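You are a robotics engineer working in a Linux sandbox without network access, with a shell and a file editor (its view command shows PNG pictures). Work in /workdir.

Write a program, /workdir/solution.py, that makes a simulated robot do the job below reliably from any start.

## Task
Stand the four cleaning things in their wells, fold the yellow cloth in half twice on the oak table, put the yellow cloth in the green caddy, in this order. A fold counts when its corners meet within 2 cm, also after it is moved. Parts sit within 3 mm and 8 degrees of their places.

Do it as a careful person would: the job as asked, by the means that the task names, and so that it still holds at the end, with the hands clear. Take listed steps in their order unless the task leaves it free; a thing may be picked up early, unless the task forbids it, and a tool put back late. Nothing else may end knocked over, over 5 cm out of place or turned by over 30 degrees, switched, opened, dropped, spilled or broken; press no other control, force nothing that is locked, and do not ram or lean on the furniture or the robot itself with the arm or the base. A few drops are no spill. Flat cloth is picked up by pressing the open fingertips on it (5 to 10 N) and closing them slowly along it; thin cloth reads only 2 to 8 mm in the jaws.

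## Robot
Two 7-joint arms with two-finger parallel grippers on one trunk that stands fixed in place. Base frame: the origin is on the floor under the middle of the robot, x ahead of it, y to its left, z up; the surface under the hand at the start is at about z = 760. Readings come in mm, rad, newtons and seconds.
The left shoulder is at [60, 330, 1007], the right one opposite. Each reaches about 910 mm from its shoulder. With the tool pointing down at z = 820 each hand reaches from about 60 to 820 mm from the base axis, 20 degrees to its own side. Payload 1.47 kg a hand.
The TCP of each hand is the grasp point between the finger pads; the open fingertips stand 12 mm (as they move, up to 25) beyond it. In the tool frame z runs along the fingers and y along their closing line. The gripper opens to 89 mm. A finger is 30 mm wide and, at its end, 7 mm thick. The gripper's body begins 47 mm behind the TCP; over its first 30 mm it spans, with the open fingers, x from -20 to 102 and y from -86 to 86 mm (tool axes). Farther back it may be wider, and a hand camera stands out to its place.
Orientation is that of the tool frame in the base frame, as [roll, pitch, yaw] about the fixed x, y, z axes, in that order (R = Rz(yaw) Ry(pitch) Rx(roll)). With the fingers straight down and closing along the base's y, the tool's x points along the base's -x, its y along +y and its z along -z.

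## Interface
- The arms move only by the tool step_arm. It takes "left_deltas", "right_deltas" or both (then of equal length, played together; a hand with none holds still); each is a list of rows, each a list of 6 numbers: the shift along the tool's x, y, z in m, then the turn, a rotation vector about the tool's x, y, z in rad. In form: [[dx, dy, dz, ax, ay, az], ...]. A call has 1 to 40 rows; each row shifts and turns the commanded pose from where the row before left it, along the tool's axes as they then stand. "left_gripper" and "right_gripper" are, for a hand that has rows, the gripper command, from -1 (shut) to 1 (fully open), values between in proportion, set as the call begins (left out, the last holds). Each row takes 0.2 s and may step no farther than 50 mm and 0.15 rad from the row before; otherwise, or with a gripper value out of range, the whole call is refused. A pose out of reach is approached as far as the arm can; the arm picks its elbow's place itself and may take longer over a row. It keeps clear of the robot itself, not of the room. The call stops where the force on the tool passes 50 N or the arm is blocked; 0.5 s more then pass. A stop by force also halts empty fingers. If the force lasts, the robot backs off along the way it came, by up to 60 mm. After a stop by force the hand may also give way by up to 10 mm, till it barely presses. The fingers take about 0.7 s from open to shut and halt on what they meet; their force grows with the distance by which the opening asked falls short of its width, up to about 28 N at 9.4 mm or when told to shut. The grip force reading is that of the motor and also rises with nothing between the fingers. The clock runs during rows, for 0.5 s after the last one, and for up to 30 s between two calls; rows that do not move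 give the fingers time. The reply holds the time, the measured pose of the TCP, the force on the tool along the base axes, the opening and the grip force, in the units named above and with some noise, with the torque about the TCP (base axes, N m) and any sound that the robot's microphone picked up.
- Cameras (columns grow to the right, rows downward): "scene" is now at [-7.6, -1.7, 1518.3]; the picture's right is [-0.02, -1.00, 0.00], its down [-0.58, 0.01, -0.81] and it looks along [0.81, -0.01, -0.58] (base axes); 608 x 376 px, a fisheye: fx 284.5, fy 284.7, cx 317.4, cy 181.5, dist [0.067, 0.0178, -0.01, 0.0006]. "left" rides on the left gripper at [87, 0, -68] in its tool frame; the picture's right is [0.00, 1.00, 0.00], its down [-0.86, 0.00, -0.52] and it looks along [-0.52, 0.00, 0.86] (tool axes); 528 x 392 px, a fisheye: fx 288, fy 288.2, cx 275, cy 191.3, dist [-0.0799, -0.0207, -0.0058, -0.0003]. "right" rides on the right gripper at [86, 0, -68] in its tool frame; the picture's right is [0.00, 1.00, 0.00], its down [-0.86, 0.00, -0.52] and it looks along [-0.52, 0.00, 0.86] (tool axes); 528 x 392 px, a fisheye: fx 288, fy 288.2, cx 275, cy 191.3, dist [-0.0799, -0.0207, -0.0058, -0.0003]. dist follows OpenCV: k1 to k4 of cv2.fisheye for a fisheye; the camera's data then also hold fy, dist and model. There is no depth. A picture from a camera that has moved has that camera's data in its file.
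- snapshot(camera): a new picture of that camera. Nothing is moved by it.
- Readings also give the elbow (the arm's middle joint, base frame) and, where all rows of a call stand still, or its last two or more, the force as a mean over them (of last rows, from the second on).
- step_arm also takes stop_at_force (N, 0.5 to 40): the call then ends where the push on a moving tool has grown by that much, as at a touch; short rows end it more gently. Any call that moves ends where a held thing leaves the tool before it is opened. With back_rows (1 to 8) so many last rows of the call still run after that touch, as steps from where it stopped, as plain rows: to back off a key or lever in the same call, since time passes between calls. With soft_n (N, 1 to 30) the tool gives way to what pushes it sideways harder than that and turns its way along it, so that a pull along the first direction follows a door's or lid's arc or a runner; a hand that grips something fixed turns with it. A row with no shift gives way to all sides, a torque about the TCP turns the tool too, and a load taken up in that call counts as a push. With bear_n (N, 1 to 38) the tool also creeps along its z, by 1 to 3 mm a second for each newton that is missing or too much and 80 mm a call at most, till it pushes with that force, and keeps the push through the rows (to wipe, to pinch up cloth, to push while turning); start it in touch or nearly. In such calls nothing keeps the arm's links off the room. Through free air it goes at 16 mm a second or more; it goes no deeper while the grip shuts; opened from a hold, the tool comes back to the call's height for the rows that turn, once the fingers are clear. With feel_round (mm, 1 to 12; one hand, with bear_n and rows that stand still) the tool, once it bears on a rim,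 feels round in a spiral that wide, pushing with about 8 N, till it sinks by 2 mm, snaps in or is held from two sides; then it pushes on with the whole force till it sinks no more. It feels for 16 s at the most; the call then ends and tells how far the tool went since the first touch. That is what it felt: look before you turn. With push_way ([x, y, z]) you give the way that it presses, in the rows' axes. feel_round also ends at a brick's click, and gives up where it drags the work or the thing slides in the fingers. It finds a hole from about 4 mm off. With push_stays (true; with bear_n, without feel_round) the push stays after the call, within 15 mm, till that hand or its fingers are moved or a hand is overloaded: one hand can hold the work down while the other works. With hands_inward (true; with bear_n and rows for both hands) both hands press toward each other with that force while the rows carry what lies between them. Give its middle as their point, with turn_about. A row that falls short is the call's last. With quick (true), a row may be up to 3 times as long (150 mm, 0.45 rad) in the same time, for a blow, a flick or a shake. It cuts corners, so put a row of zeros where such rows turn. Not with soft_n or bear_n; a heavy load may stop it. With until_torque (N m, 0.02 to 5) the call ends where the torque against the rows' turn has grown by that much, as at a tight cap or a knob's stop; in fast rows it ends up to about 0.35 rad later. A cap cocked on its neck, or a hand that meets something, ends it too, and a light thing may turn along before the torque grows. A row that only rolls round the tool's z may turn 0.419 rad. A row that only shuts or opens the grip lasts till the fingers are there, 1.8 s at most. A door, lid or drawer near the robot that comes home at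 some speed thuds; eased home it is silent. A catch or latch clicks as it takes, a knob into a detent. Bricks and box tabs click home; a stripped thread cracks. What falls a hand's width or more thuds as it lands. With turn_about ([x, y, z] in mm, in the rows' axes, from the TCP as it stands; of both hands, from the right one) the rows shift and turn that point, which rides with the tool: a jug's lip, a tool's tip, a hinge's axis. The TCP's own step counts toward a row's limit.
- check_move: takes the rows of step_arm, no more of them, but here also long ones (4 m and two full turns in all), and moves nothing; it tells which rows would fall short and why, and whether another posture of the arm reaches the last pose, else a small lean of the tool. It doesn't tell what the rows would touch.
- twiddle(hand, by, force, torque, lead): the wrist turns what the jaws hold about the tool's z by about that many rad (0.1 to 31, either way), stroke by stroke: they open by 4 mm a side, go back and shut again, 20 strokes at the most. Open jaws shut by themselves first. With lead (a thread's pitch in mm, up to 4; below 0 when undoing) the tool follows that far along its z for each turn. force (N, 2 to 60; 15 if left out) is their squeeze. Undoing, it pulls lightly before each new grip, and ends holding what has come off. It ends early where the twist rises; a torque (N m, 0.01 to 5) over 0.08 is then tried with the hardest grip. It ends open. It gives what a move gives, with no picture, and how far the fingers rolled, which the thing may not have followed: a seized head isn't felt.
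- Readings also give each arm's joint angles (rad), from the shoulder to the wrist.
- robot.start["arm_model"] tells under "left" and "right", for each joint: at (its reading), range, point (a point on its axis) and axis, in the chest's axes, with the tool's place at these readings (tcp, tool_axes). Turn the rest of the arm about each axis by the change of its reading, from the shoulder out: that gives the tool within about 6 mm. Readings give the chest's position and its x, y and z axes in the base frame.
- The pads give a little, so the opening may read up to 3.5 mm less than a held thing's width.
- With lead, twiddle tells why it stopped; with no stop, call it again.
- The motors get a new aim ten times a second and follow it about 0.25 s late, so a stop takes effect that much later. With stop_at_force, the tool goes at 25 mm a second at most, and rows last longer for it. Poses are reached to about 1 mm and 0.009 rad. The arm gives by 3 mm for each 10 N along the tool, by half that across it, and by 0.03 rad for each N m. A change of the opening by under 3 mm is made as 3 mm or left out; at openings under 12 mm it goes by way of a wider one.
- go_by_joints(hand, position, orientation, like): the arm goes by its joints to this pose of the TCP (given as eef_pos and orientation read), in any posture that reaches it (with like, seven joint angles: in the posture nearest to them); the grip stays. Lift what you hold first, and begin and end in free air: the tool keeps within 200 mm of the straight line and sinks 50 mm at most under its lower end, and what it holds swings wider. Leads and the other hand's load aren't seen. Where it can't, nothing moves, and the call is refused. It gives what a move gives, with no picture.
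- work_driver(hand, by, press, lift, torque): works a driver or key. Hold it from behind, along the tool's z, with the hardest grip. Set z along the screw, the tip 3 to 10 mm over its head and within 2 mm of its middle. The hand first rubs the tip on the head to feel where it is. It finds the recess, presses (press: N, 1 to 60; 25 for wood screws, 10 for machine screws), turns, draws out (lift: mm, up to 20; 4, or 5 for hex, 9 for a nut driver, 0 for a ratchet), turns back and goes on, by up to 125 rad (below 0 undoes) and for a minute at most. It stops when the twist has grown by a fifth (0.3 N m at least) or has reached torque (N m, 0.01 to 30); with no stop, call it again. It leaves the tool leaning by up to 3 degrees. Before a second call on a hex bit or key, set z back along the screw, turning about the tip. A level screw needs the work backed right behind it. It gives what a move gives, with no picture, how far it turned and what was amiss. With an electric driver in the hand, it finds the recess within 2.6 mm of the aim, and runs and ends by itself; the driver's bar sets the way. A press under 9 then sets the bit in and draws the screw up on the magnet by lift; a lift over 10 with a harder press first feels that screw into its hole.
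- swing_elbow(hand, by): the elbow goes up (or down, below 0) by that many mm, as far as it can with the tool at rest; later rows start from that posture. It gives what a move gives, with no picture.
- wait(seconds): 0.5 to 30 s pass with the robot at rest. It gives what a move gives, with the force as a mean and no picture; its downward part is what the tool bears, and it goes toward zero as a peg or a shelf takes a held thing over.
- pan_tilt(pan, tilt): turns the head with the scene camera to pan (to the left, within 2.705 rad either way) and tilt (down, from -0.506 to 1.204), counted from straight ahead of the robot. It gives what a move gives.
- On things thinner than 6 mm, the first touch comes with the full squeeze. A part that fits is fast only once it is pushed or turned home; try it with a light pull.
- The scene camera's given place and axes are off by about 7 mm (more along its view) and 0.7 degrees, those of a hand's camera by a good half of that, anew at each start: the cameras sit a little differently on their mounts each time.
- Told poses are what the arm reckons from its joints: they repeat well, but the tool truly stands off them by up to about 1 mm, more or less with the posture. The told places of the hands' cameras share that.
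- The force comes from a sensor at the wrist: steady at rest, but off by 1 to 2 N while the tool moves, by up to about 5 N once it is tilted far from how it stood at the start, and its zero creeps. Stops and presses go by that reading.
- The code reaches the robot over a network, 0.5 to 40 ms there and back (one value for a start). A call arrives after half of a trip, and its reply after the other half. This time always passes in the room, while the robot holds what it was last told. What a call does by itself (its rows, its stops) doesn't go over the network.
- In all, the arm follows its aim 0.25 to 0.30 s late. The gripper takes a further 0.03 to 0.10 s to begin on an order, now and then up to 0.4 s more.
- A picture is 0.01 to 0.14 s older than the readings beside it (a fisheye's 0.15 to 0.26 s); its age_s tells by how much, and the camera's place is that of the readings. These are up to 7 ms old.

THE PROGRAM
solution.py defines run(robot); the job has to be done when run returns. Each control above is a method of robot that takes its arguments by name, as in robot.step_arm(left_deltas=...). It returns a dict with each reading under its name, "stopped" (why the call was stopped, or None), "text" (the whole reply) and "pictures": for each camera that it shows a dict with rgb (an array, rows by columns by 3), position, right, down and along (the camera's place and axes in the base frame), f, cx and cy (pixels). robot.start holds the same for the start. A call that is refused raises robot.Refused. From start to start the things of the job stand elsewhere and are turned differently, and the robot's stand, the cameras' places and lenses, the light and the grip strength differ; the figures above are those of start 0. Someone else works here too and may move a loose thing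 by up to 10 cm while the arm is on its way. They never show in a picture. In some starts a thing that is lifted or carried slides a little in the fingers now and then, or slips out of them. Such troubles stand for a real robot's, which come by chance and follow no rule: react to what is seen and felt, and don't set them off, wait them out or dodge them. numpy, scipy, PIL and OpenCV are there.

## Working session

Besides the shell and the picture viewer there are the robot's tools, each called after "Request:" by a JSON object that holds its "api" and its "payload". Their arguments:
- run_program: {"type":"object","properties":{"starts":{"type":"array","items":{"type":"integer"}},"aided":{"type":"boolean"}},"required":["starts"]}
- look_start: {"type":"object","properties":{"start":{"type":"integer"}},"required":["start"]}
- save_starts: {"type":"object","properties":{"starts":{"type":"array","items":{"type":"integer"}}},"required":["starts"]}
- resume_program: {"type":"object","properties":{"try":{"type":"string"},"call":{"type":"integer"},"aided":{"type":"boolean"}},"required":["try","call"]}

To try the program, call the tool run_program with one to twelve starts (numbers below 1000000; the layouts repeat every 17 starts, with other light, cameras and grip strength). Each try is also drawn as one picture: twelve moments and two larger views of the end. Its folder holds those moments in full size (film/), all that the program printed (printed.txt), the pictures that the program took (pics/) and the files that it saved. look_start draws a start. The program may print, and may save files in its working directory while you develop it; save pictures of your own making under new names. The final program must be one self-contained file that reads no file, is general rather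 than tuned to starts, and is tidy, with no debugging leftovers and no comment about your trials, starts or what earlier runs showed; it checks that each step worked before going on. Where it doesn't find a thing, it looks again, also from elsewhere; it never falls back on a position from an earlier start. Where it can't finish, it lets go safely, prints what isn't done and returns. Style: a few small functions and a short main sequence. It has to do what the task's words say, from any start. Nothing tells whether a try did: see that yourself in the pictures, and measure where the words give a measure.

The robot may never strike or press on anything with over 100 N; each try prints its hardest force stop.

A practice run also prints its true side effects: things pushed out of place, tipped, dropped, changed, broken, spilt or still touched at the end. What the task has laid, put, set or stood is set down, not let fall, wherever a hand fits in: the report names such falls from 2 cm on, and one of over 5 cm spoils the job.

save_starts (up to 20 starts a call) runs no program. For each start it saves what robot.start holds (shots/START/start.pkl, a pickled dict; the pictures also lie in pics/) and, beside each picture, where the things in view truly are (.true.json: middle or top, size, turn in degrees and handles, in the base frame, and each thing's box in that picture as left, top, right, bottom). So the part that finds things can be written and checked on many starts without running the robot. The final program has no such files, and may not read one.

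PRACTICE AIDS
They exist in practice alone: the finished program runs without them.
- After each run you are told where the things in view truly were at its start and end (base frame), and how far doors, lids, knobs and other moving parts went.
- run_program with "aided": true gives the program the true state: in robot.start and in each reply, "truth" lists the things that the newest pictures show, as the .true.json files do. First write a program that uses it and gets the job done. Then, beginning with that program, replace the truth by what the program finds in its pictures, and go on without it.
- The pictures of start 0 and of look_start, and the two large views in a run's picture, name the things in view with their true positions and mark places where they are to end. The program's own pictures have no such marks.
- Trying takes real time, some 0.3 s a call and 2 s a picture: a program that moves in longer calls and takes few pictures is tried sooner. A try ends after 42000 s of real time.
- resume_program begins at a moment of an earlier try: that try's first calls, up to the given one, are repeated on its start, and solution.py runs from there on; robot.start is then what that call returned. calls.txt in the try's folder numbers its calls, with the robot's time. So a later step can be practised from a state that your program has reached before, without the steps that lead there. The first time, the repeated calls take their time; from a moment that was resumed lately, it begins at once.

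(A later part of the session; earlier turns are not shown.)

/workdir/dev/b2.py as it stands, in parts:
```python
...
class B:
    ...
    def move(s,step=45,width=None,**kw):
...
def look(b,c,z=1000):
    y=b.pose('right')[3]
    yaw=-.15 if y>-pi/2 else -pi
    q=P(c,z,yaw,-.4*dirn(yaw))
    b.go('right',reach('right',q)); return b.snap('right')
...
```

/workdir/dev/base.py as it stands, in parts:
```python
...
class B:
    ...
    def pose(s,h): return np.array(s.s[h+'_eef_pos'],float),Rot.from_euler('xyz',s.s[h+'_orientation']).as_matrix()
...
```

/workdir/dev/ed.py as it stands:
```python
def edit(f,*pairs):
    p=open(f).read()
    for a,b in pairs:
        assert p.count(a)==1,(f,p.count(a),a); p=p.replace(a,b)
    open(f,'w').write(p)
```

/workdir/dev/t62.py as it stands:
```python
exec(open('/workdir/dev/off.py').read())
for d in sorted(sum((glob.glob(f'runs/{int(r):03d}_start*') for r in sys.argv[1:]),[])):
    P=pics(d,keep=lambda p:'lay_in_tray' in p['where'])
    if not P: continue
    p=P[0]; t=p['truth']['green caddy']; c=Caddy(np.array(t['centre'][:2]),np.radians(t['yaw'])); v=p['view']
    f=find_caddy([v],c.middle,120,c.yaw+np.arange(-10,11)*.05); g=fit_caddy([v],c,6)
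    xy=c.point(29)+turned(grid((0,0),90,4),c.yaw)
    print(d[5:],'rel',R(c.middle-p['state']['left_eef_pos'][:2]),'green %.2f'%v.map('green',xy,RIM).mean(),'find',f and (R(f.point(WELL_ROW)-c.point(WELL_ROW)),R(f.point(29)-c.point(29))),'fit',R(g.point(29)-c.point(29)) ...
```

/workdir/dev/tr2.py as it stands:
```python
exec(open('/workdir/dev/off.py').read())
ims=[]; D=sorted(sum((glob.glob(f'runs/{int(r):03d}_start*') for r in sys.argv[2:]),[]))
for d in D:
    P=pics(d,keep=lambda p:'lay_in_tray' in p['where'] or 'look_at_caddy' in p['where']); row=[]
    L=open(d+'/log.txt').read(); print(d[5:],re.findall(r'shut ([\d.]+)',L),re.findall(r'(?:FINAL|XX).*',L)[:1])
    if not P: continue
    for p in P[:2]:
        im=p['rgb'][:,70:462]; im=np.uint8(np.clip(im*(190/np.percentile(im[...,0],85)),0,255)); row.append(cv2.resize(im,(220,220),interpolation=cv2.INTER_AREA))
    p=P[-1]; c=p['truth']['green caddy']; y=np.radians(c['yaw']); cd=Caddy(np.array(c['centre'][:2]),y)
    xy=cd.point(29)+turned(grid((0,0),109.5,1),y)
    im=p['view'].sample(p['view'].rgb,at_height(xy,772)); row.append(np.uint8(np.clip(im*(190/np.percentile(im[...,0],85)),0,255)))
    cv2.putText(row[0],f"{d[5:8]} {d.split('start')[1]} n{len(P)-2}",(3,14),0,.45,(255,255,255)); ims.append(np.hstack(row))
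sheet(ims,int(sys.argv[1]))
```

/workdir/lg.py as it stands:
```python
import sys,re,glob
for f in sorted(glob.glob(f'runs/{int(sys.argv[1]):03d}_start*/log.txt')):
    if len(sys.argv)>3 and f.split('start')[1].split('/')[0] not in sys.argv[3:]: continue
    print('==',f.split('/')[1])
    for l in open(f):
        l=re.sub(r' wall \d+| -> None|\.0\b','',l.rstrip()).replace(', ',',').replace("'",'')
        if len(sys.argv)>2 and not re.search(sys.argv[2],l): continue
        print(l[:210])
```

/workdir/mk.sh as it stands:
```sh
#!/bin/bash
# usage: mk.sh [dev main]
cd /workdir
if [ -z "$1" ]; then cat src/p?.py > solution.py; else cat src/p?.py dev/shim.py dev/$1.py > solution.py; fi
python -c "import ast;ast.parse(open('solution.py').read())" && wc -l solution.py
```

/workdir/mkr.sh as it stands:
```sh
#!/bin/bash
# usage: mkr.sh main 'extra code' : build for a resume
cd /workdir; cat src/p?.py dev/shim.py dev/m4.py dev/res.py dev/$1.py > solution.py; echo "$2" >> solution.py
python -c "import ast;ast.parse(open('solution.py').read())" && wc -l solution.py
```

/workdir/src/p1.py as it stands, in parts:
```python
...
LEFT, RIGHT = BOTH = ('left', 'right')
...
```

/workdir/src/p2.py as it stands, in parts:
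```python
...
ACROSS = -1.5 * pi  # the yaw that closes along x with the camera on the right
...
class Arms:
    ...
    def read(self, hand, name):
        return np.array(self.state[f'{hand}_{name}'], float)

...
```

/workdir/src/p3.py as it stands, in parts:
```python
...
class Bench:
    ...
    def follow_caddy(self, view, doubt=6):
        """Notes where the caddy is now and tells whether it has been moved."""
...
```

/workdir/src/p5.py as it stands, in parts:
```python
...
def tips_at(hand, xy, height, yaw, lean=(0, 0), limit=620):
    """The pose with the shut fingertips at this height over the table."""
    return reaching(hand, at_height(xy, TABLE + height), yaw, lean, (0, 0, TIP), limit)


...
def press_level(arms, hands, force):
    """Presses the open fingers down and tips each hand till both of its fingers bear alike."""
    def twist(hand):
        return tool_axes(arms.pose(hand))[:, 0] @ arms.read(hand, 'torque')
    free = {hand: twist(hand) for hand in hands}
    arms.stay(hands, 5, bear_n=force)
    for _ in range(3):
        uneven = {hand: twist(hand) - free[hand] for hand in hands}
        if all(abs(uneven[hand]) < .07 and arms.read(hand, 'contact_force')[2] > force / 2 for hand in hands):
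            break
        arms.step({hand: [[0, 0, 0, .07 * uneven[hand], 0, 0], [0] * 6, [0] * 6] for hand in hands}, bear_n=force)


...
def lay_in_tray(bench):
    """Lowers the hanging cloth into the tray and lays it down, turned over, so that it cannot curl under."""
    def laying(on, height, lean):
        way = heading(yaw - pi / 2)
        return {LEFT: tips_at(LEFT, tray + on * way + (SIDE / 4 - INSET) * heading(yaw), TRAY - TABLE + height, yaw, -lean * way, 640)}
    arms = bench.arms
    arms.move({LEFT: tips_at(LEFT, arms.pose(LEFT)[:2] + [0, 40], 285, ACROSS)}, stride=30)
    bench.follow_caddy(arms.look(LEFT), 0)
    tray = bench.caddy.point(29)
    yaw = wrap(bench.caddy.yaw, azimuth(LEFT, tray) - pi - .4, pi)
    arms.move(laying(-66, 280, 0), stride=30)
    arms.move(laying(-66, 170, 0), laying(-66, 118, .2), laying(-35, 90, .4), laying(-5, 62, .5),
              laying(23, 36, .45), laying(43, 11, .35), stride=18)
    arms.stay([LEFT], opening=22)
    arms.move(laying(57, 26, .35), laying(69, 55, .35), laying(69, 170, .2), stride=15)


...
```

```bash
cd /workdir && python lg.py 64 'lay|follow|FINAL|XX|EXC' | cut -c1-200; python dev/tr2.py 2 64
```

```text
== 064_start136
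   lay [556,246] -87 [-0.6,0.1,-0.5]
   follow True [-17.6,-28.7] -0.05
   lay [556,246] -87 [-0.1,0.5,-0.1]
   lay [556,246] -87 [0.7,0.6,5]
   lay [546,245] -90 [-0.2,0.5,0.2]
   follow True [-1.09,-1.52] -0.01
FINAL T [[463,123,778],[471,127,784],[459,123,786],[463,123,782]] gaps [4,13,11,6] max 13 0.23 T [546,245] 4.71
064_start136 ['4.3'] ['FINAL T [[463, 123, 778], [471, 127, 784], [459, 123, 786], [463, 123, 782]] gaps [4, 13, 11, 6] max 13 0.23 T [546.0, 245.0] 4.71']
```

```bash
cd /workdir && python - <<'E'
exec(open('dev/ed.py').read())
edit('src/p5.py',
("""    arms.move({LEFT: tips_at(LEFT, arms.pose(LEFT)[:2] + [0, 40], 285, ACROSS)}, stride=30)
    bench.follow_caddy(arms.look(LEFT), 0)
""","""    for _ in range(3):
        arms.move({LEFT: tips_at(LEFT, bench.caddy.middle - [120, 160], 285, ACROSS)}, stride=30)
        if not bench.follow_caddy(arms.look(LEFT), 0):
            break
"""))
E
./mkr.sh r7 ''
```

```text
1427 solution.py
```

Request:
{"api": "resume_program", "payload": {"try": "060_start136", "call": 211, "aided": true}}

```text
start 136: the program ran to its end; ended at 381 s after 29 calls; force stops 0; side effects: none; picture: runs/065_start136/film.png
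truly, at the start (base frame, mm): green caddy middle [556.0, 246.0, 773.0], turned -87.0 degrees; screen spray middle [718.0, 230.0, 818.0], turned 180.0 degrees; alcohol bottle middle [601.0, 478.0, 805.0], turned -126.0 degrees; swab tube middle [761.0, 455.0, 804.0], turned 131.0 degrees; lens brush middle [615.0, 419.0, 805.0], turned -114.0 degrees; yellow cloth middle [586.0, -190.0, 775.0], its own corners [[614.0, -122.0, 767.0], [551.0, -170.0, 761.0], [543.0, -313.0, 761.0], [700.0, -167.0, 762.0]], 27% lying open; green caddy top [557.0, 217.0, 764.0], turned -87.0 degrees; fan tester switch middle [755.0, 58.0, 788.0], turned to -9.0 degrees (shut -9.0, open 9.0); fan tester middle [791.0, 50.0, 776.0], turned -90.0 degrees
truly, at the end (base frame, mm): green caddy middle [556.0, 246.0, 773.0], turned -87.0 degrees; screen spray middle [618.0, 343.0, 822.0], turned -171.0 degrees; alcohol bottle middle [562.0, 340.0, 809.0], turned -141.0 degrees; swab tube middle [514.0, 338.0, 808.0], turned 122.0 degrees; lens brush middle [474.0, 336.0, 809.0], turned -36.0 degrees; yellow cloth middle [557.0, 220.0, 772.0], its own corners [[503.0, 142.0, 771.0], [511.0, 148.0, 775.0], [500.0, 140.0, 778.0], [503.0, 142.0, 774.0]], 23% lying open; green caddy top [557.0, 217.0, 764.0], turned -87.0 degrees; cover screw middle [615.0, -638.0, 799.0], turned -94.0 degrees; cover screw middle [655.0, -641.0, 799.0], turned -94.0 degrees; brick cover middle [630.0, -715.0, 797.0], turned -94.0 degrees; cross screwdriver middle [505.0, -730.0, 775.0], turned -88.0 degrees; grey power brick middle [630.0, -715.0, 777.0], turned -94.0 degrees; cover screw middle [605.0, -790.0, 799.0], turned -94.0 degrees; cover screw middle [644.0, -792.0, 799.0], turned -94.0 degrees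; parts dish middle [765.0, -490.0, 770.0], turned -90.0 degrees; mains connector middle [765.0, 173.0, 767.0], turned 0.0 degrees
truly, parts that move: fan tester switch turns from -9 (shut) to 9 (open) degrees: -9 at the start, -9 to -9 on the way, -9 at the end; current dial turns from 0 (shut) to 240 (open) degrees: -0 at the start, -0 to -0 on the way, -0 at the end
```

```bash
cd /workdir && python lg.py 65 'lay|follow|FINAL|XX|EXC' | cut -c1-200; python dev/tr2.py 2 64 65; python dev/t62.py 65
```

```text
== 065_start136
   lay [556,246] -87 [-0.2,0.5,-0.1]
   follow False [0,0] 0
   lay [556,246] -87 [-0.2,0.5,0]
   lay [556,246] -87 [0.9,0.1,5.6]
   lay [556,246] -87 [-0.2,0.5,0.1]
   follow False [-1.02,-2.42] -0
FINAL T [[503,142,771],[511,148,775],[500,140,778],[503,142,774]] gaps [3,14,11,5] max 14 0.23 T [556,246] 4.76
064_start136 ['4.3'] ['FINAL T [[463, 123, 778], [471, 127, 784], [459, 123, 786], [463, 123, 782]] gaps [4, 13, 11, 6] max 13 0.23 T [546.0, 245.0] 4.71']
065_start136 ['4.3'] ['FINAL T [[503, 142, 771], [511, 148, 775], [500, 140, 778], [503, 142, 774]] gaps [3, 14, 11, 5] max 14 0.23 T [556.0, 246.0] 4.76']
065_start136 rel [119.6, 159.8] green 0.81 find ([-0.1, -3.6], [-0.5, -3.6]) fit [-2.1, -3.1]
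```

View /workdir/v/a.png

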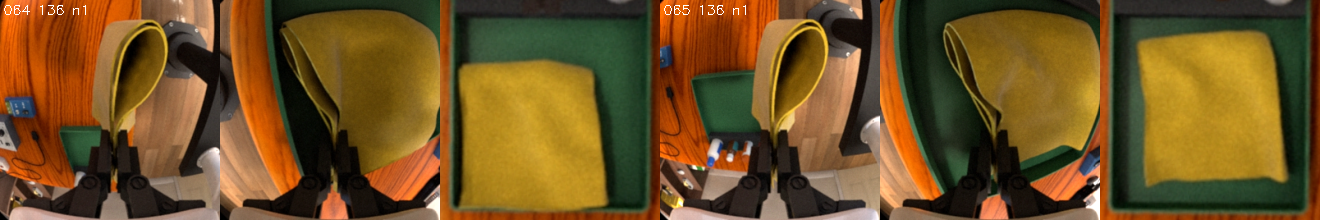

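```bash
cd /workdir && ./mk.sh m4
```

```text
1419 solution.py
```

Request:
{"api": "run_program", "payload": {"starts": [141,144,151,152,153,154,156,157,158,159,163,164], "aided": true}}

```text
start 141: the program ran to its end; ended at 426 s after 259 calls; force stops 0; side effects: none; picture: runs/066_start141/film.png
truly, at the start (base frame, mm): green caddy middle [532.0, 247.0, 773.0], turned -172.0 degrees; screen spray middle [577.0, 442.0, 818.0], turned 170.0 degrees; alcohol bottle middle [724.0, 472.0, 805.0], turned -3.0 degrees; swab tube middle [482.0, 467.0, 804.0], turned 84.0 degrees; lens brush middle [716.0, 394.0, 805.0], turned -84.0 degrees; yellow cloth middle [547.0, -99.0, 777.0], its own corners [[581.0, -36.0, 768.0], [516.0, -81.0, 761.0], [515.0, -222.0, 761.0], [649.0, -79.0, 762.0]], 25% lying open; green caddy top [503.0, 243.0, 764.0], turned -172.0 degrees; fan tester switch middle [705.0, 58.0, 788.0], turned to -9.0 degrees (shut -9.0, open 9.0); fan tester middle [741.0, 50.0, 776.0], turned -90.0 degrees; fan tester battery middle [782.0, 50.0, 771.0], turned -90.0 degrees; mains connector middle [715.0, 173.0, 767.0], turned 0.0 degrees
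truly, at the end (base frame, mm): green caddy middle [533.0, 247.0, 773.0], turned -172.0 degrees; screen spray middle [635.0, 193.0, 822.0], turned 76.0 degrees; alcohol bottle middle [628.0, 249.0, 809.0], turned -93.0 degrees; swab tube middle [621.0, 296.0, 808.0], turned -117.0 degrees; lens brush middle [616.0, 336.0, 809.0], turned -28.0 degrees; yellow cloth middle [504.0, 245.0, 772.0], its own corners [[426.0, 297.0, 768.0], [431.0, 291.0, 774.0], [425.0, 300.0, 776.0], [425.0, 298.0, 773.0]], 24% lying open; green caddy top [504.0, 243.0, 764.0], turned -172.0 degrees; cover screw middle [565.0, -638.0, 799.0], turned -94.0 degrees; cover screw middle [605.0, -641.0, 799.0], turned -94.0 degrees; brick cover middle [580.0, -715.0, 797.0], turned -94.0 degrees; grey power brick middle [580.0, -715.0, 777.0], turned -94.0 degrees; cross screwdriver middle [455.0, -730.0, 775.0], turned -88.0 degrees; parts dish middle [715.0, -490.0, 770.0], turned -90.0 degrees; cover screw middle [555.0, -790.0, 799.0], turned -94.0 degrees; cover screw middle [594.0, -792.0, 799.0], turned -94.0 degrees; mains connector middle [715.0, 173.0, 767.0], turned 0.0 degrees
truly, parts that move: fan tester switch turns from -9 (shut) to 9 (open) degrees: -9 at the start, -9 to -9 on the way, -9 at the end; current dial turns from 0 (shut) to 240 (open) degrees: -0 at the start, -0 to -0 on the way, -0 at the end; load switch turns from -9 (shut) to 9 (open) degrees: -9 at the start, -9 to -9 on the way, -9 at the end; power block switch turns from -9 (shut) to 9 (open) degrees: -9 at the start, -9 to -9 on the way, -9 at the end; quiet fan rotor turns from 0 (shut) to 360 (open) degrees: 0 at the start, 0 to 0 on the way, 0 at the end; blower rotor turns from 0 (shut) to 360 (open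) degrees: 0 at the start, 0 to 0 on the way, 0 at the end
Done.

start 144: the program ran to its end; ended at 253 s after 173 calls; force stops 0; side effects: none; picture: runs/066_start144/film.png
truly, at the start (base frame, mm): green caddy middle [640.0, 100.0, 773.0], turned -86.0 degrees; screen spray middle [625.0, 379.0, 818.0], turned 126.0 degrees; alcohol bottle middle [735.0, 457.0, 805.0], turned -103.0 degrees; swab tube middle [537.0, 500.0, 804.0], turned 22.0 degrees; lens brush middle [742.0, 324.0, 805.0], turned -67.0 degrees; yellow cloth middle [684.0, -161.0, 776.0], its own corners [[696.0, -92.0, 765.0], [648.0, -161.0, 761.0], [686.0, -289.0, 767.0], [781.0, -112.0, 761.0]], 25% lying open; green caddy top [642.0, 71.0, 764.0], turned -86.0 degrees
truly, at the end (base frame, mm): green caddy middle [640.0, 100.0, 773.0], turned -86.0 degrees; screen spray middle [707.0, 415.0, 778.0], turned 109.0 degrees; alcohol bottle middle [645.0, 194.0, 809.0], turned -110.0 degrees; swab tube middle [597.0, 191.0, 808.0], turned 7.0 degrees; lens brush middle [557.0, 189.0, 809.0], turned -76.0 degrees; yellow cloth middle [684.0, -161.0, 776.0], its own corners [[696.0, -92.0, 765.0], [648.0, -161.0, 761.0], [686.0, -289.0, 767.0], [781.0, -112.0, 761.0]], 25% lying open; green caddy top [642.0, 71.0, 764.0], turned -86.0 degrees; cover screw middle [665.0, -638.0, 799.0], turned -94.0 degrees; cover screw middle [705.0, -641.0, 799.0], turned -94.0 degrees; cross screwdriver middle [555.0, -730.0, 775.0], turned -88.0 degrees; brick cover middle [680.0, -715.0, 797.0], turned -94.0 degrees; grey power brick middle [680.0, -715.0, 777.0], turned -94.0 degrees; cover screw middle [655.0, -790.0, 799.0], turned -94.0 degrees; cover screw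 middle [694.0, -792.0, 799.0], turned -94.0 degrees; parts dish middle [815.0, -490.0, 770.0], turned -90.0 degrees; mains connector middle [815.0, 173.0, 767.0], turned 0.0 degrees
truly, parts that move: fan tester switch turns from -9 (shut) to 9 (open) degrees: -9 at the start, -9 to -9 on the way, -9 at the end; current dial turns from 0 (shut) to 240 (open) degrees: -0 at the start, -0 to -0 on the way, -0 at the end; load switch turns from -9 (shut) to 9 (open) degrees: -9 at the start, -9 to -9 on the way, -9 at the end
Not done: standing the cleaning things in their wells, spreading the cloth, the first fold, the second fold, putting the cloth in the caddy (the screen spray does not go into its well).

start 151: the program ran to its end; ended at 435 s after 272 calls; force stops 0; side effects: none; picture: runs/066_start151/film.png
truly, at the start (base frame, mm): green caddy middle [571.0, 46.0, 773.0], turned -87.0 degrees; screen spray middle [623.0, 341.0, 818.0], turned 77.0 degrees; alcohol bottle middle [567.0, 255.0, 805.0], turned 153.0 degrees; swab tube middle [761.0, 267.0, 804.0], turned -140.0 degrees; lens brush middle [802.0, 322.0, 805.0], turned -115.0 degrees; yellow cloth middle [579.0, -235.0, 776.0], its own corners [[555.0, -160.0, 761.0], [535.0, -248.0, 761.0], [624.0, -363.0, 761.0], [650.0, -136.0, 761.0]], 29% lying open; green caddy top [573.0, 17.0, 764.0], turned -87.0 degrees
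truly, at the end (base frame, mm): green caddy middle [572.0, 46.0, 773.0], turned -87.0 degrees; screen spray middle [635.0, 143.0, 822.0], turned 75.0 degrees; alcohol bottle middle [579.0, 140.0, 809.0], turned -133.0 degrees; swab tube middle [531.0, 138.0, 808.0], turned -131.0 degrees; lens brush middle [490.0, 137.0, 809.0], turned 168.0 degrees; yellow cloth middle [569.0, 13.0, 773.0], its own corners [[511.0, -62.0, 767.0], [514.0, -49.0, 786.0], [502.0, -56.0, 768.0], [507.0, -58.0, 767.0]], 24% lying open; oak table top [970.0, -420.0, 760.0], turned -90.0 degrees; green caddy top [574.0, 17.0, 764.0], turned -87.0 degrees; cover screw middle [615.0, -738.0, 799.0], turned -94.0 degrees; cover screw middle [655.0, -741.0, 799.0], turned -94.0 degrees; mains connector middle [765.0, 73.0, 767.0], turned 0.0 degrees; fan tester switch middle [755.0, -42.0, 788.0], turned to -9.0 degrees (shut -9.0, open 9.0); parts dish middle [765.0, -590.0, 770.0], turned -90.0 degrees; brick cover middle [630.0, -815.0, 797.0], turned -94.0 degrees; cross screwdriver middle [505.0, -830.0, 775.0], turned -88.0 degrees; fan tester middle [790.0, -50.0, 776.0], turned -90.0 degrees
truly, parts that move: current dial turns from 0 (shut) to 240 (open) degrees: -0 at the start, -0 to -0 on the way, -0 at the end; load switch turns from -9 (shut) to 9 (open) degrees: -9 at the start, -9 to -9 on the way, -9 at the end; fan tester switch turns from -9 (shut) to 9 (open) degrees: -9 at the start, -9 to -9 on the way, -9 at the end; power block switch turns from -9 (shut) to 9 (open) degrees: -9 at the start, -9 to -9 on the way, -9 at the end; blower rotor turns from 0 (shut) to 360 (open) degrees: 0 at the start, 0 to 0 on the way, 0 at the end
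Done.

start 152: the program ran to its end; ended at 381 s after 243 calls; force stops 0; side effects: none; picture: runs/066_start152/film.png
truly, at the start (base frame, mm): green caddy middle [585.0, 153.0, 773.0], turned -90.0 degrees; screen spray middle [722.0, 419.0, 818.0], turned 24.0 degrees; alcohol bottle middle [572.0, 388.0, 805.0], turned 172.0 degrees; swab tube middle [737.0, 303.0, 804.0], turned 143.0 degrees; lens brush middle [657.0, 381.0, 805.0], turned -113.0 degrees; yellow cloth middle [564.0, -162.0, 775.0], its own corners [[593.0, -96.0, 765.0], [531.0, -148.0, 761.0], [517.0, -283.0, 761.0], [671.0, -125.0, 761.0]], 29% lying open; green caddy top [585.0, 124.0, 764.0], turned -90.0 degrees; fan tester switch middle [755.0, 8.0, 788.0], turned to -9.0 degrees (shut -9.0, open 9.0); fan tester middle [790.0, 0.0, 776.0], turned -90.0 degrees; mains connector middle [765.0, 123.0, 767.0], turned 0.0 degrees; fan tester battery middle [832.0, 0.0, 771.0], turned -90.0 degrees; current dial middle [877.0, 73.0, 825.0], turned to -0.0 degrees (shut 0.0, open 240.0)
truly, at the end (base frame, mm): green caddy middle [586.0, 153.0, 773.0], turned -90.0 degrees; screen spray middle [653.0, 247.0, 822.0], turned 16.0 degrees; alcohol bottle middle [597.0, 247.0, 809.0], turned 165.0 degrees; swab tube middle [549.0, 246.0, 808.0], turned 170.0 degrees; lens brush middle [508.0, 247.0, 809.0], turned 8.0 degrees; yellow cloth middle [592.0, 125.0, 772.0], its own corners [[532.0, 52.0, 766.0], [530.0, 65.0, 774.0], [525.0, 55.0, 767.0], [533.0, 50.0, 767.0]], 23% lying open; oak table top [970.0, -370.0, 760.0], turned -90.0 degrees; green caddy top [586.0, 124.0, 764.0], turned -90.0 degrees; cover screw middle [615.0, -688.0, 799.0],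 turned -94.0 degrees; cover screw middle [655.0, -691.0, 799.0], turned -94.0 degrees; brick cover middle [630.0, -765.0, 797.0], turned -94.0 degrees; cross screwdriver middle [505.0, -780.0, 775.0], turned -88.0 degrees; mains connector middle [765.0, 123.0, 767.0], turned 0.0 degrees; grey power brick middle [630.0, -765.0, 777.0], turned -94.0 degrees; parts dish middle [765.0, -540.0, 770.0], turned -90.0 degrees; fan tester switch middle [755.0, 8.0, 788.0], turned to -9.0 degrees (shut -9.0, open 9.0)
truly, parts that move: fan tester switch turns from -9 (shut) to 9 (open) degrees: -9 at the start, -9 to -9 on the way, -9 at the end; current dial turns from 0 (shut) to 240 (open) degrees: -0 at the start, -0 to -0 on the way, -0 at the end; load switch turns from -9 (shut) to 9 (open) degrees: -9 at the start, -9 to -9 on the way, -9 at the end; blower rotor turns from 0 (shut) to 360 (open) degrees: 0 at the start, 0 to 0 on the way, 0 at the end
Done.

start 153: the program ran to its end; ended at 395 s after 242 calls; force stops 0; side effects: none; picture: runs/066_start153/film.png
truly, at the start (base frame, mm): green caddy middle [556.0, 246.0, 773.0], turned -87.0 degrees; screen spray middle [718.0, 230.0, 818.0], turned 180.0 degrees; alcohol bottle middle [601.0, 478.0, 805.0], turned -126.0 degrees; swab tube middle [761.0, 456.0, 804.0], turned 131.0 degrees; lens brush middle [615.0, 419.0, 805.0], turned -114.0 degrees; yellow cloth middle [586.0, -189.0, 775.0], its own corners [[614.0, -121.0, 767.0], [551.0, -170.0, 761.0], [543.0, -313.0, 761.0], [700.0, -167.0, 762.0]], 27% lying open; green caddy top [557.0, 217.0, 764.0], turned -87.0 degrees; fan tester switch middle [755.0, 58.0, 788.0], turned to -9.0 degrees (shut -9.0, open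 9.0); fan tester middle [790.0, 50.0, 776.0], turned -90.0 degrees; mains connector middle [765.0, 174.0, 767.0], turned 0.0 degrees
truly, at the end (base frame, mm): green caddy middle [556.0, 246.0, 773.0], turned -87.0 degrees; screen spray middle [618.0, 342.0, 822.0], turned -169.0 degrees; alcohol bottle middle [562.0, 340.0, 809.0], turned -145.0 degrees; swab tube middle [514.0, 337.0, 808.0], turned 123.0 degrees; lens brush middle [474.0, 336.0, 809.0], turned -33.0 degrees; yellow cloth middle [558.0, 215.0, 773.0], its own corners [[508.0, 136.0, 765.0], [505.0, 148.0, 774.0], [499.0, 137.0, 769.0], [506.0, 136.0, 767.0]], 23% lying open; green caddy top [557.0, 217.0, 764.0], turned -87.0 degrees; cover screw middle [615.0, -638.0, 799.0], turned -94.0 degrees; cover screw middle [655.0, -641.0, 799.0], turned -94.0 degrees; brick cover middle [630.0, -715.0, 797.0], turned -94.0 degrees; cross screwdriver middle [505.0, -730.0, 775.0], turned -88.0 degrees; grey power brick middle [630.0, -715.0, 777.0], turned -94.0 degrees; cover screw middle [605.0, -789.0, 799.0], turned -94.0 degrees; cover screw middle [645.0, -792.0, 799.0], turned -94.0 degrees; parts dish middle [765.0, -490.0, 770.0], turned -90.0 degrees; mains connector middle [765.0, 174.0, 767.0], turned 0.0 degrees
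truly, parts that move: fan tester switch turns from -9 (shut) to 9 (open) degrees: -9 at the start, -9 to -9 on the way, -9 at the end; load switch turns from -9 (shut) to 9 (open) degrees: -9 at the start, -9 to -9 on the way, -9 at the end; current dial turns from 0 (shut) to 240 (open) degrees: -0 at the start, -0 to -0 on the way, -0 at the end; blower rotor turns from 0 (shut) to 360 (open) degrees: 0 at the start, 0 to 0 on the way, 0 at the end
Done.

start 154: the program ran to its end; ended at 515 s after 333 calls; force stops 0; side effects: none; picture: runs/066_start154/film.png
truly, at the start (base frame, mm): green caddy middle [561.0, 137.0, 773.0], turned 74.0 degrees; screen spray middle [745.0, 388.0, 818.0], turned -130.0 degrees; alcohol bottle middle [471.0, 366.0, 805.0], turned 39.0 degrees; swab tube middle [521.0, 478.0, 804.0], turned 45.0 degrees; lens brush middle [592.0, 329.0, 805.0], turned -108.0 degrees; yellow cloth middle [640.0, -189.0, 777.0], its own corners [[630.0, -119.0, 775.0], [603.0, -195.0, 761.0], [634.0, -328.0, 761.0], [720.0, -107.0, 761.0]], 31% lying open; green caddy top [569.0, 165.0, 764.0], turned 74.0 degrees
truly, at the end (base frame, mm): green caddy middle [561.0, 137.0, 773.0], turned 74.0 degrees; screen spray middle [472.0, 65.0, 822.0], turned -169.0 degrees; alcohol bottle middle [524.0, 50.0, 809.0], turned 11.0 degrees; swab tube middle [570.0, 37.0, 808.0], turned 6.0 degrees; lens brush middle [609.0, 25.0, 809.0], turned -128.0 degrees; yellow cloth middle [568.0, 162.0, 773.0], its own corners [[484.0, 116.0, 767.0], [510.0, 121.0, 780.0], [479.0, 117.0, 771.0], [484.0, 114.0, 769.0]], 24% lying open; oak table top [970.0, -320.0, 760.0], turned -90.0 degrees; green caddy top [569.0,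 165.0, 764.0], turned 74.0 degrees; cover screw middle [615.0, -638.0, 799.0], turned -94.0 degrees; cover screw middle [655.0, -641.0, 799.0], turned -94.0 degrees; brick cover middle [630.0, -715.0, 797.0], turned -94.0 degrees; cross screwdriver middle [505.0, -730.0, 775.0], turned -88.0 degrees; grey power brick middle [630.0, -715.0, 777.0], turned -94.0 degrees; cover screw middle [605.0, -790.0, 799.0], turned -94.0 degrees; mains connector middle [765.0, 173.0, 767.0], turned 0.0 degrees; cover screw middle [644.0, -792.0, 799.0], turned -94.0 degrees
truly, parts that move: fan tester switch turns from -9 (shut) to 9 (open) degrees: -9 at the start, -9 to -9 on the way, -9 at the end; load switch turns from -9 (shut) to 9 (open) degrees: -9 at the start, -9 to -9 on the way, -9 at the end; current dial turns from 0 (shut) to 240 (open) degrees: -0 at the start, -0 to -0 on the way, -0 at the end; quiet fan rotor turns from 0 (shut) to 360 (open) degrees: 0 at the start, 0 to 0 on the way, 0 at the end
Done.

start 156: the program ran to its end; ended at 529 s after 325 calls; force stops 0; side effects: none; picture: runs/066_start156/film.png
truly, at the start (base frame, mm): green caddy middle [554.0, 147.0, 773.0], turned -94.0 degrees; screen spray middle [693.0, 365.0, 818.0], turned -27.0 degrees; alcohol bottle middle [568.0, 332.0, 805.0], turned 143.0 degrees; swab tube middle [456.0, 327.0, 804.0], turned -67.0 degrees; lens brush middle [595.0, 384.0, 805.0], turned -98.0 degrees; yellow cloth middle [502.0, -245.0, 777.0], its own corners [[535.0, -168.0, 771.0], [476.0, -237.0, 761.0], [454.0, -360.0, 761.0], [599.0, -231.0, 761.0]], 24% lying open; green caddy top [552.0, 118.0, 764.0], turned -94.0 degrees; fan tester switch middle [705.0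, 8.0, 788.0], turned to -9.0 degrees (shut -9.0, open 9.0)
truly, at the end (base frame, mm): green caddy middle [555.0, 147.0, 773.0], turned -94.0 degrees; screen spray middle [628.0, 236.0, 822.0], turned -39.0 degrees; alcohol bottle middle [573.0, 240.0, 809.0], turned -142.0 degrees; swab tube middle [525.0, 243.0, 808.0], turned -44.0 degrees; lens brush middle [484.0, 246.0, 809.0], turned 123.0 degrees; yellow cloth middle [555.0, 116.0, 772.0], its own corners [[490.0, 48.0, 765.0], [492.0, 51.0, 771.0], [487.0, 49.0, 768.0], [488.0, 46.0, 767.0]], 23% lying open; oak table top [920.0, -370.0, 760.0], turned -90.0 degrees; green caddy top [553.0, 118.0, 764.0], turned -94.0 degrees; cover screw middle [565.0, -688.0, 799.0], turned -94.0 degrees; cover screw middle [605.0, -691.0, 799.0], turned -94.0 degrees; brick cover middle [580.0, -765.0, 797.0], turned -94.0 degrees; parts dish middle [715.0, -540.0, 770.0], turned -90.0 degrees; mains connector middle [715.0, 124.0, 767.0], turned 0.0 degrees; grey power brick middle [580.0, -765.0, 777.0], turned -94.0 degrees; cross screwdriver middle [455.0, -780.0, 775.0], turned -88.0 degrees; fan tester switch middle [705.0, 8.0, 788.0], turned to -9.0 degrees (shut -9.0, open 9.0)
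truly, parts that move: fan tester switch turns from -9 (shut) to 9 (open) degrees: -9 at the start, -9 to -9 on the way, -9 at the end; load switch turns from -9 (shut) to 9 (open) degrees: -9 at the start, -9 to -9 on the way, -9 at the end; current dial turns from 0 (shut) to 240 (open) degrees: -0 at the start, -0 to -0 on the way, -0 at the end; quiet fan rotor turns from 0 (shut) to 360 (open) degrees: 0 at the start, 0 to 0 on the way, 0 at the end; blower rotor turns from 0 (shut) to 360 (open) degrees: 0 at the start, 0 to 0 on the way, 0 at the end
Done.

start 157: the program ran to its end; ended at 393 s after 244 calls; force stops 0; side effects: none; picture: runs/066_start157/film.png
truly, at the start (base frame, mm): green caddy middle [454.0, 161.0, 773.0], turned -90.0 degrees; screen spray middle [701.0, 235.0, 818.0], turned 43.0 degrees; alcohol bottle middle [397.0, 371.0, 805.0], turned -63.0 degrees; swab tube middle [456.0, 377.0, 804.0], turned -136.0 degrees; lens brush middle [696.0, 388.0, 805.0], turned -99.0 degrees; yellow cloth middle [473.0, -270.0, 777.0], its own corners [[504.0, -208.0, 761.0], [432.0, -256.0, 761.0], [405.0, -385.0, 761.0], [579.0, -250.0, 761.0]], 27% lying open; green caddy top [454.0, 132.0, 764.0], turned -90.0 degrees; fan tester switch middle [655.0, 8.0, 788.0], turned to -9.0 degrees (shut -9.0, open 9.0); fan tester middle [690.0, 0.0, 776.0], turned -90.0 degrees; fan tester battery middle [732.0, 0.0, 771.0], turned -90.0 degrees; mains connector middle [665.0, 123.0, 767.0], turned 0.0 degrees; current dial middle [777.0, 73.0, 825.0], turned to -0.0 degrees (shut 0.0, open 240.0)
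truly, at the end (base frame, mm): green caddy middle [454.0, 161.0, 773.0], turned -91.0 degrees; screen spray middle [522.0, 255.0, 822.0], turned 51.0 degrees; alcohol bottle middle [466.0, 254.0, 809.0], turned -99.0 degrees; swab tube middle [418.0, 256.0, 808.0], turned -148.0 degrees; lens brush middle [377.0, 256.0, 809.0], turned -142.0 degrees; yellow cloth middle [460.0, 130.0, 773.0], its own corners [[393.0, 65.0, 765.0], [401.0, 69.0, 773.0], [393.0, 57.0, 770.0], [397.0, 57.0, 766.0]], 23% lying open; green caddy top [454.0, 132.0, 764.0], turned -91.0 degrees; cover screw middle [515.0, -688.0, 799.0], turned -94.0 degrees; cover screw middle [555.0, -691.0, 799.0], turned -94.0 degrees; parts dish middle [665.0, -540.0, 770.0], turned -90.0 degrees; brick cover middle [530.0, -765.0, 797.0], turned -94.0 degrees; grey power brick middle [530.0, -765.0, 777.0], turned -94.0 degrees; mains connector middle [665.0, 123.0, 767.0], turned 0.0 degrees; cross screwdriver middle [405.0, -780.0, 775.0], turned -88.0 degrees; case screw middle [759.0, -393.0, 802.0], turned -62.0 degrees; cover screw middle [505.0, -840.0, 799.0], turned -94.0 degrees
truly, parts that move: fan tester switch turns from -9 (shut) to 9 (open) degrees: -9 at the start, -9 to -9 on the way, -9 at the end; current dial turns from 0 (shut) to 240 (open) degrees: -0 at the start, -0 to -0 on the way, -0 at the end; load switch turns from -9 (shut) to 9 (open) degrees: -9 at the start, -9 to -9 on the way, -9 at the end; power block switch turns from -9 (shut) to 9 (open) degrees: -9 at the start, -9 to -9 on the way, -9 at the end; blower rotor turns from 0 (shut) to 360 (open) degrees: 0 at the start, 0 to 0 on the way, 0 at the end
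Done.

start 158: the program ran to its end; ended at 426 s after 257 calls; force stops 0; side effects: none; picture: runs/066_start158/film.png
truly, at the start (base frame, mm): green caddy middle [532.0, 247.0, 773.0], turned -172.0 degrees; screen spray middle [577.0, 442.0, 818.0], turned 170.0 degrees; alcohol bottle middle [723.0, 473.0, 805.0], turned -3.0 degrees; swab tube middle [482.0, 467.0, 804.0], turned 84.0 degrees; lens brush middle [716.0, 394.0, 805.0], turned -84.0 degrees; yellow cloth middle [547.0, -99.0, 777.0], its own corners [[581.0, -36.0, 768.0], [516.0, -81.0, 761.0], [515.0, -222.0, 761.0], [649.0, -79.0, 762.0]], 25% lying open; green caddy top [503.0, 243.0, 764.0], turned -172.0 degrees; fan tester switch middle [705.0, 58.0, 788.0], turned to -9.0 degrees (shut -9.0, open 9.0); fan tester middle [740.0, 50.0, 776.0], turned -90.0 degrees; fan tester battery middle [782.0, 50.0, 771.0], turned -90.0 degrees; mains connector middle [715.0, 174.0, 767.0], turned 0.0 degrees; current dial middle [827.0, 123.0, 825.0], turned to -0.0 degrees (shut 0.0, open 240.0)
truly, at the end (base frame, mm): green caddy middle [532.0, 245.0, 773.0], turned -173.0 degrees; screen spray middle [634.0, 191.0, 822.0], turned 75.0 degrees; alcohol bottle middle [627.0, 247.0, 809.0], turned -93.0 degrees; swab tube middle [621.0, 293.0, 808.0], turned -117.0 degrees; lens brush middle [615.0, 334.0, 809.0], turned -37.0 degrees; yellow cloth middle [502.0, 236.0, 770.0], its own corners [[423.0, 292.0, 766.0], [433.0, 285.0, 779.0], [425.0, 291.0, 782.0], [431.0, 285.0, 776.0]], 23% lying open; green caddy top [503.0, 241.0, 764.0], turned -173.0 degrees; cover screw middle [565.0, -638.0, 799.0], turned -94.0 degrees; cover screw middle [605.0, -641.0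, 799.0], turned -94.0 degrees; brick cover middle [580.0, -715.0, 797.0], turned -94.0 degrees; grey power brick middle [580.0, -715.0, 777.0], turned -94.0 degrees; cross screwdriver middle [455.0, -730.0, 775.0], turned -88.0 degrees; parts dish middle [715.0, -490.0, 770.0], turned -90.0 degrees; cover screw middle [555.0, -789.0, 799.0], turned -94.0 degrees; cover screw middle [595.0, -792.0, 799.0], turned -94.0 degrees; mains connector middle [715.0, 174.0, 767.0], turned 0.0 degrees
truly, parts that move: fan tester switch turns from -9 (shut) to 9 (open) degrees: -9 at the start, -9 to -9 on the way, -9 at the end; current dial turns from 0 (shut) to 240 (open) degrees: -0 at the start, -0 to -0 on the way, -0 at the end; load switch turns from -9 (shut) to 9 (open) degrees: -9 at the start, -9 to -9 on the way, -9 at the end; quiet fan rotor turns from 0 (shut) to 360 (open) degrees: 0 at the start, 0 to 0 on the way, 0 at the end; blower rotor turns from 0 (shut) to 360 (open) degrees: 0 at the start, 0 to 0 on the way, 0 at the end
Done.

start 159: the program ran to its end; ended at 402 s after 257 calls; force stops 0; side effects: none; picture: runs/066_start159/film.png
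truly, at the start (base frame, mm): green caddy middle [534.0, 80.0, 773.0], turned -98.0 degrees; screen spray middle [402.0, 386.0, 818.0], turned -33.0 degrees; alcohol bottle middle [500.0, 369.0, 805.0], turned 42.0 degrees; swab tube middle [550.0, 303.0, 804.0], turned 35.0 degrees; lens brush middle [695.0, 321.0, 805.0], turned -124.0 degrees; yellow cloth middle [468.0, -270.0, 774.0], its own corners [[473.0, -204.0, 768.0], [436.0, -271.0, 761.0], [483.0, -402.0, 761.0], [534.0, -187.0, 761.0]], 27% lying open; green caddy top [529.0, 51.0, 764.0], turned -98.0 degrees; fan tester switch middle [705.0, -42.0, 788.0], turned to -9.0 degrees (shut -9.0, open 9.0); fan tester middle [740.0, -50.0, 776.0], turned -90.0 degrees; mains connector middle [715.0, 73.0, 767.0], turned 0.0 degrees; fan tester battery middle [782.0, -50.0, 771.0], turned -90.0 degrees
truly, at the end (base frame, mm): green caddy middle [534.0, 80.0, 773.0], turned -99.0 degrees; screen spray middle [614.0, 163.0, 822.0], turned -51.0 degrees; alcohol bottle middle [559.0, 171.0, 809.0], turned 26.0 degrees; swab tube middle [512.0, 178.0, 808.0], turned 37.0 degrees; lens brush middle [472.0, 184.0, 809.0], turned -143.0 degrees; yellow cloth middle [535.0, 48.0, 772.0], its own corners [[467.0, -14.0, 765.0], [467.0, -7.0, 776.0], [462.0, -13.0, 778.0], [464.0, -15.0, 775.0]], 23% lying open; oak table top [920.0, -420.0, 760.0], turned -90.0 degrees; green caddy top [530.0, 51.0, 764.0], turned -99.0 degrees; cover screw middle [565.0, -738.0, 799.0], turned -94.0 degrees; cover screw middle [605.0, -741.0, 799.0], turned -94.0 degrees; parts dish middle [715.0, -590.0, 770.0], turned -90.0 degrees; mains connector middle [715.0, 73.0, 767.0], turned 0.0 degrees; brick cover middle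 [580.0, -815.0, 797.0], turned -94.0 degrees; fan tester switch middle [705.0, -42.0, 788.0], turned to -9.0 degrees (shut -9.0, open 9.0); grey power brick middle [580.0, -815.0, 777.0], turned -94.0 degrees; case screw middle [809.0, -443.0, 802.0], turned -62.0 degrees
truly, parts that move: fan tester switch turns from -9 (shut) to 9 (open) degrees: -9 at the start, -9 to -9 on the way, -9 at the end; load switch turns from -9 (shut) to 9 (open) degrees: -9 at the start, -9 to -9 on the way, -9 at the end; current dial turns from 0 (shut) to 240 (open) degrees: -0 at the start, -0 to -0 on the way, -0 at the end; blower rotor turns from 0 (shut) to 360 (open) degrees: 0 at the start, 0 to 0 on the way, 0 at the end
Done.

start 163: the program ran to its end; ended at 397 s after 248 calls; force stops 0; side effects: none; picture: runs/066_start163/film.png
truly, at the start (base frame, mm): green caddy middle [552.0, 147.0, 773.0], turned -91.0 degrees; screen spray middle [728.0, 434.0, 818.0], turned 142.0 degrees; alcohol bottle middle [712.0, 151.0, 805.0], turned 37.0 degrees; swab tube middle [567.0, 342.0, 804.0], turned -79.0 degrees; lens brush middle [691.0, 222.0, 805.0], turned -98.0 degrees; yellow cloth middle [577.0, -186.0, 776.0], its own corners [[580.0, -130.0, 769.0], [535.0, -189.0, 761.0], [580.0, -310.0, 761.0], [661.0, -107.0, 761.0]], 27% lying open; green caddy top [551.0, 118.0, 764.0], turned -91.0 degrees
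truly, at the end (base frame, mm): green caddy middle [553.0, 147.0, 773.0], turned -91.0 degrees; screen spray middle [621.0, 240.0, 822.0], turned 132.0 degrees; alcohol bottle middle [566.0, 240.0, 809.0], turned 52.0 degrees; swab tube middle [518.0, 242.0, 808.0], turned -81.0 degrees; lens brush middle [476.0, 243.0, 809.0], turned 179.0 degrees; yellow cloth middle [556.0, 114.0, 771.0], its own corners [[495.0, 41.0, 765.0], [496.0, 52.0, 773.0], [494.0, 43.0, 773.0], [495.0, 41.0, 769.0]], 24% lying open; oak table top [970.0, -370.0, 760.0], turned -90.0 degrees; green caddy top [552.0, 118.0, 764.0], turned -91.0 degrees; cover screw middle [615.0, -688.0, 799.0], turned -94.0 degrees; cover screw middle [655.0, -691.0, 799.0], turned -94.0 degrees; brick cover middle [630.0, -765.0, 797.0], turned -94.0 degrees; cross screwdriver middle [505.0, -780.0, 775.0], turned -88.0 degrees; grey power brick middle [630.0, -765.0, 777.0], turned -94.0 degrees; parts dish middle [765.0, -540.0, 770.0], turned -90.0 degrees; mains connector middle [765.0, 124.0, 767.0], turned 0.0 degrees; cover screw middle [605.0, -839.0, 799.0], turned -94.0 degrees
truly, parts that move: current dial turns from 0 (shut) to 240 (open) degrees: -0 at the start, -0 to -0 on the way, -0 at the end; fan tester switch turns from -9 (shut) to 9 (open) degrees: -9 at the start, -9 to -9 on the way, -9 at the end; load switch turns from -9 (shut) to 9 (open) degrees: -9 at the start, -9 to -9 on the way, -9 at the end
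Done.

start 164: the program ran to its end; ended at 575 s after 359 calls; force stops 0; side effects: none; picture: runs/066_start164/film.png
truly, at the start (base frame, mm): green caddy middle [575.0, 162.0, 773.0], turned 114.0 degrees; screen spray middle [506.0, 408.0, 818.0], turned -118.0 degrees; alcohol bottle middle [600.0, 359.0, 805.0], turned -151.0 degrees; swab tube middle [781.0, 446.0, 804.0], turned 82.0 degrees; lens brush middle [683.0, 392.0, 805.0], turned -90.0 degrees; yellow cloth middle [594.0, -161.0, 776.0], its own corners [[600.0, -96.0, 771.0], [562.0, -157.0, 761.0], [595.0, -280.0, 761.0], [678.0, -93.0, 761.0]], 25% lying open; green caddy top [563.0, 188.0, 764.0], turned 114.0 degrees; fan tester switch middle [755.0, 8.0, 788.0], turned to -9.0 degrees (shut -9.0, open 9.0); fan tester middle [790.0, 0.0, 776.0], turned -90.0 degrees; mains connector middle [765.0, 123.0, 767.0], turned 0.0 degrees
truly, at the end (base frame, mm): green caddy middle [575.0, 162.0, 773.0], turned 114.0 degrees; screen spray middle [553.0, 49.0, 822.0], turned -158.0 degrees; alcohol bottle middle [603.0, 71.0, 809.0], turned -118.0 degrees; swab tube middle [646.0, 92.0, 808.0], turned 93.0 degrees; lens brush middle [685.0, 108.0, 809.0], turned -72.0 degrees; yellow cloth middle [561.0, 189.0, 770.0], its own corners [[532.0, 98.0, 765.0], [531.0, 103.0, 773.0], [526.0, 94.0, 774.0], [530.0, 97.0, 768.0]], 26% lying open; oak table top [970.0, -370.0, 760.0], turned -90.0 degrees; green caddy top [563.0, 189.0, 764.0], turned 114.0 degrees; cover screw middle [615.0, -688.0, 799.0], turned -94.0 degrees; cover screw middle [655.0, -691.0, 799.0], turned -94.0 degrees; brick cover middle [630.0, -765.0, 797.0], turned -94.0 degrees; cross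 screwdriver middle [505.0, -780.0, 775.0], turned -88.0 degrees; grey power brick middle [630.0, -765.0, 777.0], turned -94.0 degrees; parts dish middle [765.0, -540.0, 770.0], turned -90.0 degrees; mains connector middle [765.0, 123.0, 767.0], turned 0.0 degrees; cover screw middle [605.0, -840.0, 799.0], turned -94.0 degrees
truly, parts that move: fan tester switch turns from -9 (shut) to 9 (open) degrees: -9 at the start, -9 to -9 on the way, -9 at the end; load switch turns from -9 (shut) to 9 (open) degrees: -9 at the start, -9 to -9 on the way, -9 at the end; current dial turns from 0 (shut) to 240 (open) degrees: -0 at the start, -0 to -0 on the way, -0 at the end; power block switch turns from -9 (shut) to 9 (open) degrees: -9 at the start, -9 to -9 on the way, -9 at the end; blower rotor turns from 0 (shut) to 360 (open) degrees: 0 at the start, 0 to 0 on the way, 0 at the end
Done.
```

```bash
cd /workdir; python dev/offs.py 66 | cut -c1-150; python dev/tr2.py 2 66 >/dev/null; python lg.py 66 '.' 144 | cut -c1-200 | tail -n +14 | head -50
```

```text
start legs(L,R)    w       | f1: 3-0    2-1  | fold2 rel 1: 2 / 3 / 0   | stack edge rel 1 (same frame) w | final rel 1  max
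141 1x[117.1, 115.3] 4.4 4.0 |   0  -6    4  -6|   6   4    7  -1    7  -3|   6   3    6   1    6  -1|4.4|  10   5    8   5    7   4 max 11
144 0x                       |
151 1x[118.8, 114.9] 3.6 3.6 |   1  -6    5  -6|   5   7    5  -2    6  -3|   5   5    6   0    5   1|4.0 4.4|  12   6    7   9    4  13 max 23
152 1x[116.3, 114.0] 4.4 3.2 |   3  -6    3  -8|   6   4   10  -1    9  -3|   7   4   10   0    9  -2|4.4|   5  10   -3  15   -2  13 max 17
153 1x[116.3, 115.6] 4.1 4.1 |   3  -4    6  -9|   8   7   10  -3    9  -5|   8   7   10  -2    9  -5|4.3|   7  11   -0  12   -2  12 max 15
154 3x[118.7, 110.7] 3.9 3.6 |   2  -3   28 -18|  15  28   15  23   14  20|  15  24   16  23   13  23|3.9 4.5|  29  12   23  14   24  12 max 33
156 3x[116.7, 115.3] 4.2 4.2 |   2  -2    3  -3|   2   3    6  -3    4  -5|   2   2    6  -2    4  -3|4.6|   5   2    4   5    2   3 max 8
157 1x[116.8, 114.9] 4.5 3.5 |   4  -4    7  -9|   8   7   10  -2    8  -5|   8   8   11  -2    8  -5|4.5|   8  12    4  12    8   4 max 15
158 1x[116.7, 114.5] 4.5 3.8 |  -4 -13    5  -7|   7   6    1  -8    7  -5|   6   7    1  -7    7  -4|4.5|   7   7    0   2    8   9 max 18
159 1x[116.3, 114.5] 4.4 3.9 |  -2  -9    6  -6|   4   7    6  -1    4  -9|   5   7    5   0    4  -8|4.4|   4   7    2   8   -1   7 max 14
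163 1x[118.7, 115.8] 4.3 3.1 |   0  -7    4  -9|   6   6    8  -2    9  -3|   6   5    7  -2    9  -3|4.3|   2   9    1  11    1  11 max 14
164 5x[115.9, 115.7] 3.9 2.3 |   2  -6    5  -7|   6   5    6  -3    2  -3|   5   2    5  -1    2   0|4.4|   8   6    3   5    1   5 max 12
   shut 29.7 23
pick_item alcohol bottle -> [0,.] T [722,452,967] 1 c 76 t 119.3
   ! call 83 [stop_at_force] stopped in row 17 (left hand): the force on the tool changed by as much as was asked; the commanded pose now l l[644.8,194.1,816.7] F[0.2,0.6,0.4] w29.7
insert_item alcohol bottle -> True T [645,194,809] 0 c 85 t 134.3
in_well alcohol bottle -> True T [645,194,809] 0 c 88 t 136.8
   shut 34.5 22.4
pick_item screen spray -> [0,.] T [624,377,969] 13 c 97 t 150.1
   ! call 104 [stop_at_force] stopped in row 6 (left hand): touch l[709.2,200.4,872.7] F[-0.3,0.1,0.2] w34.5
   ! call 112 [stop_at_force] stopped in row 6 (left hand): touch l[710.3,200.3,874.5] F[-0.1,0.5,-0.1] w34.5
   ! call 120 [stop_at_force] stopped in row 6 (left hand): touch l[711.9,200.1,875.1] F[0.4,0.2,0.2] w34.5
   ! call 128 [stop_at_force] stopped in row 5 (left hand): touch l[710.1,201.4,876.9] F[0,0.1,0.3] w34.5
   ! call 136 [stop_at_force] stopped in row 6 (left hand): touch l[710.1,198.8,879.2] F[0.3,0.3,0.3] w34.5
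   ! call 144 [stop_at_force] stopped in row 5 (left hand): touch l[709.9,197.2,881.7] F[0.2,0.2,0.2] w34.5
   ! call 152 [stop_at_force] stopped in row 7 (left hand): touch l[709.2,199.4,883.9] F[0.4,0.2,-0.2] w34.5
   ! call 160 [stop_at_force] stopped in row 6 (left hand): touch l[708.3,200.3,883.5] F[0.4,0.1,-0.1] w34.5
   ! call 168 [stop_at_force] stopped in row 6 (left hand): touch l[712.6,198.4,887] F[0.2,0.2,0.3] w34.5
   ! call 170 [] stopped in row 5 (left hand): the held thing left the tool; the commanded pose is now the measured one l[635,379.1,1012.7] F[0.3,0.5,0.1] w0
XX insert_item Failed(the screen spray does not go into its well) line [739] l[635.1,379,1012.7] F[0.5,0.4,0.2] w0 r[540.2,-559.8,999.8] F[-0.1,0.8,-0.3] w0 T [707,415,778] 90 c 171
XX stand_items Failed(the screen spray does not go into its well) line [761,750,739] l[635.1,379,1012.7] F[0.5,0.4,0.2] w0 r[540.2,-559.8,999.8] F[-0.1,0.8,-0.3] w0 c 171
let_go c 173 t 253.3
FINAL T [[696,-92,765],[648,-161,761],[686,-289,767],[781,-112,761]] gaps [87,134,84,201] max 201 0.25 [T,[640,100],4.78]
END t 253.3
```

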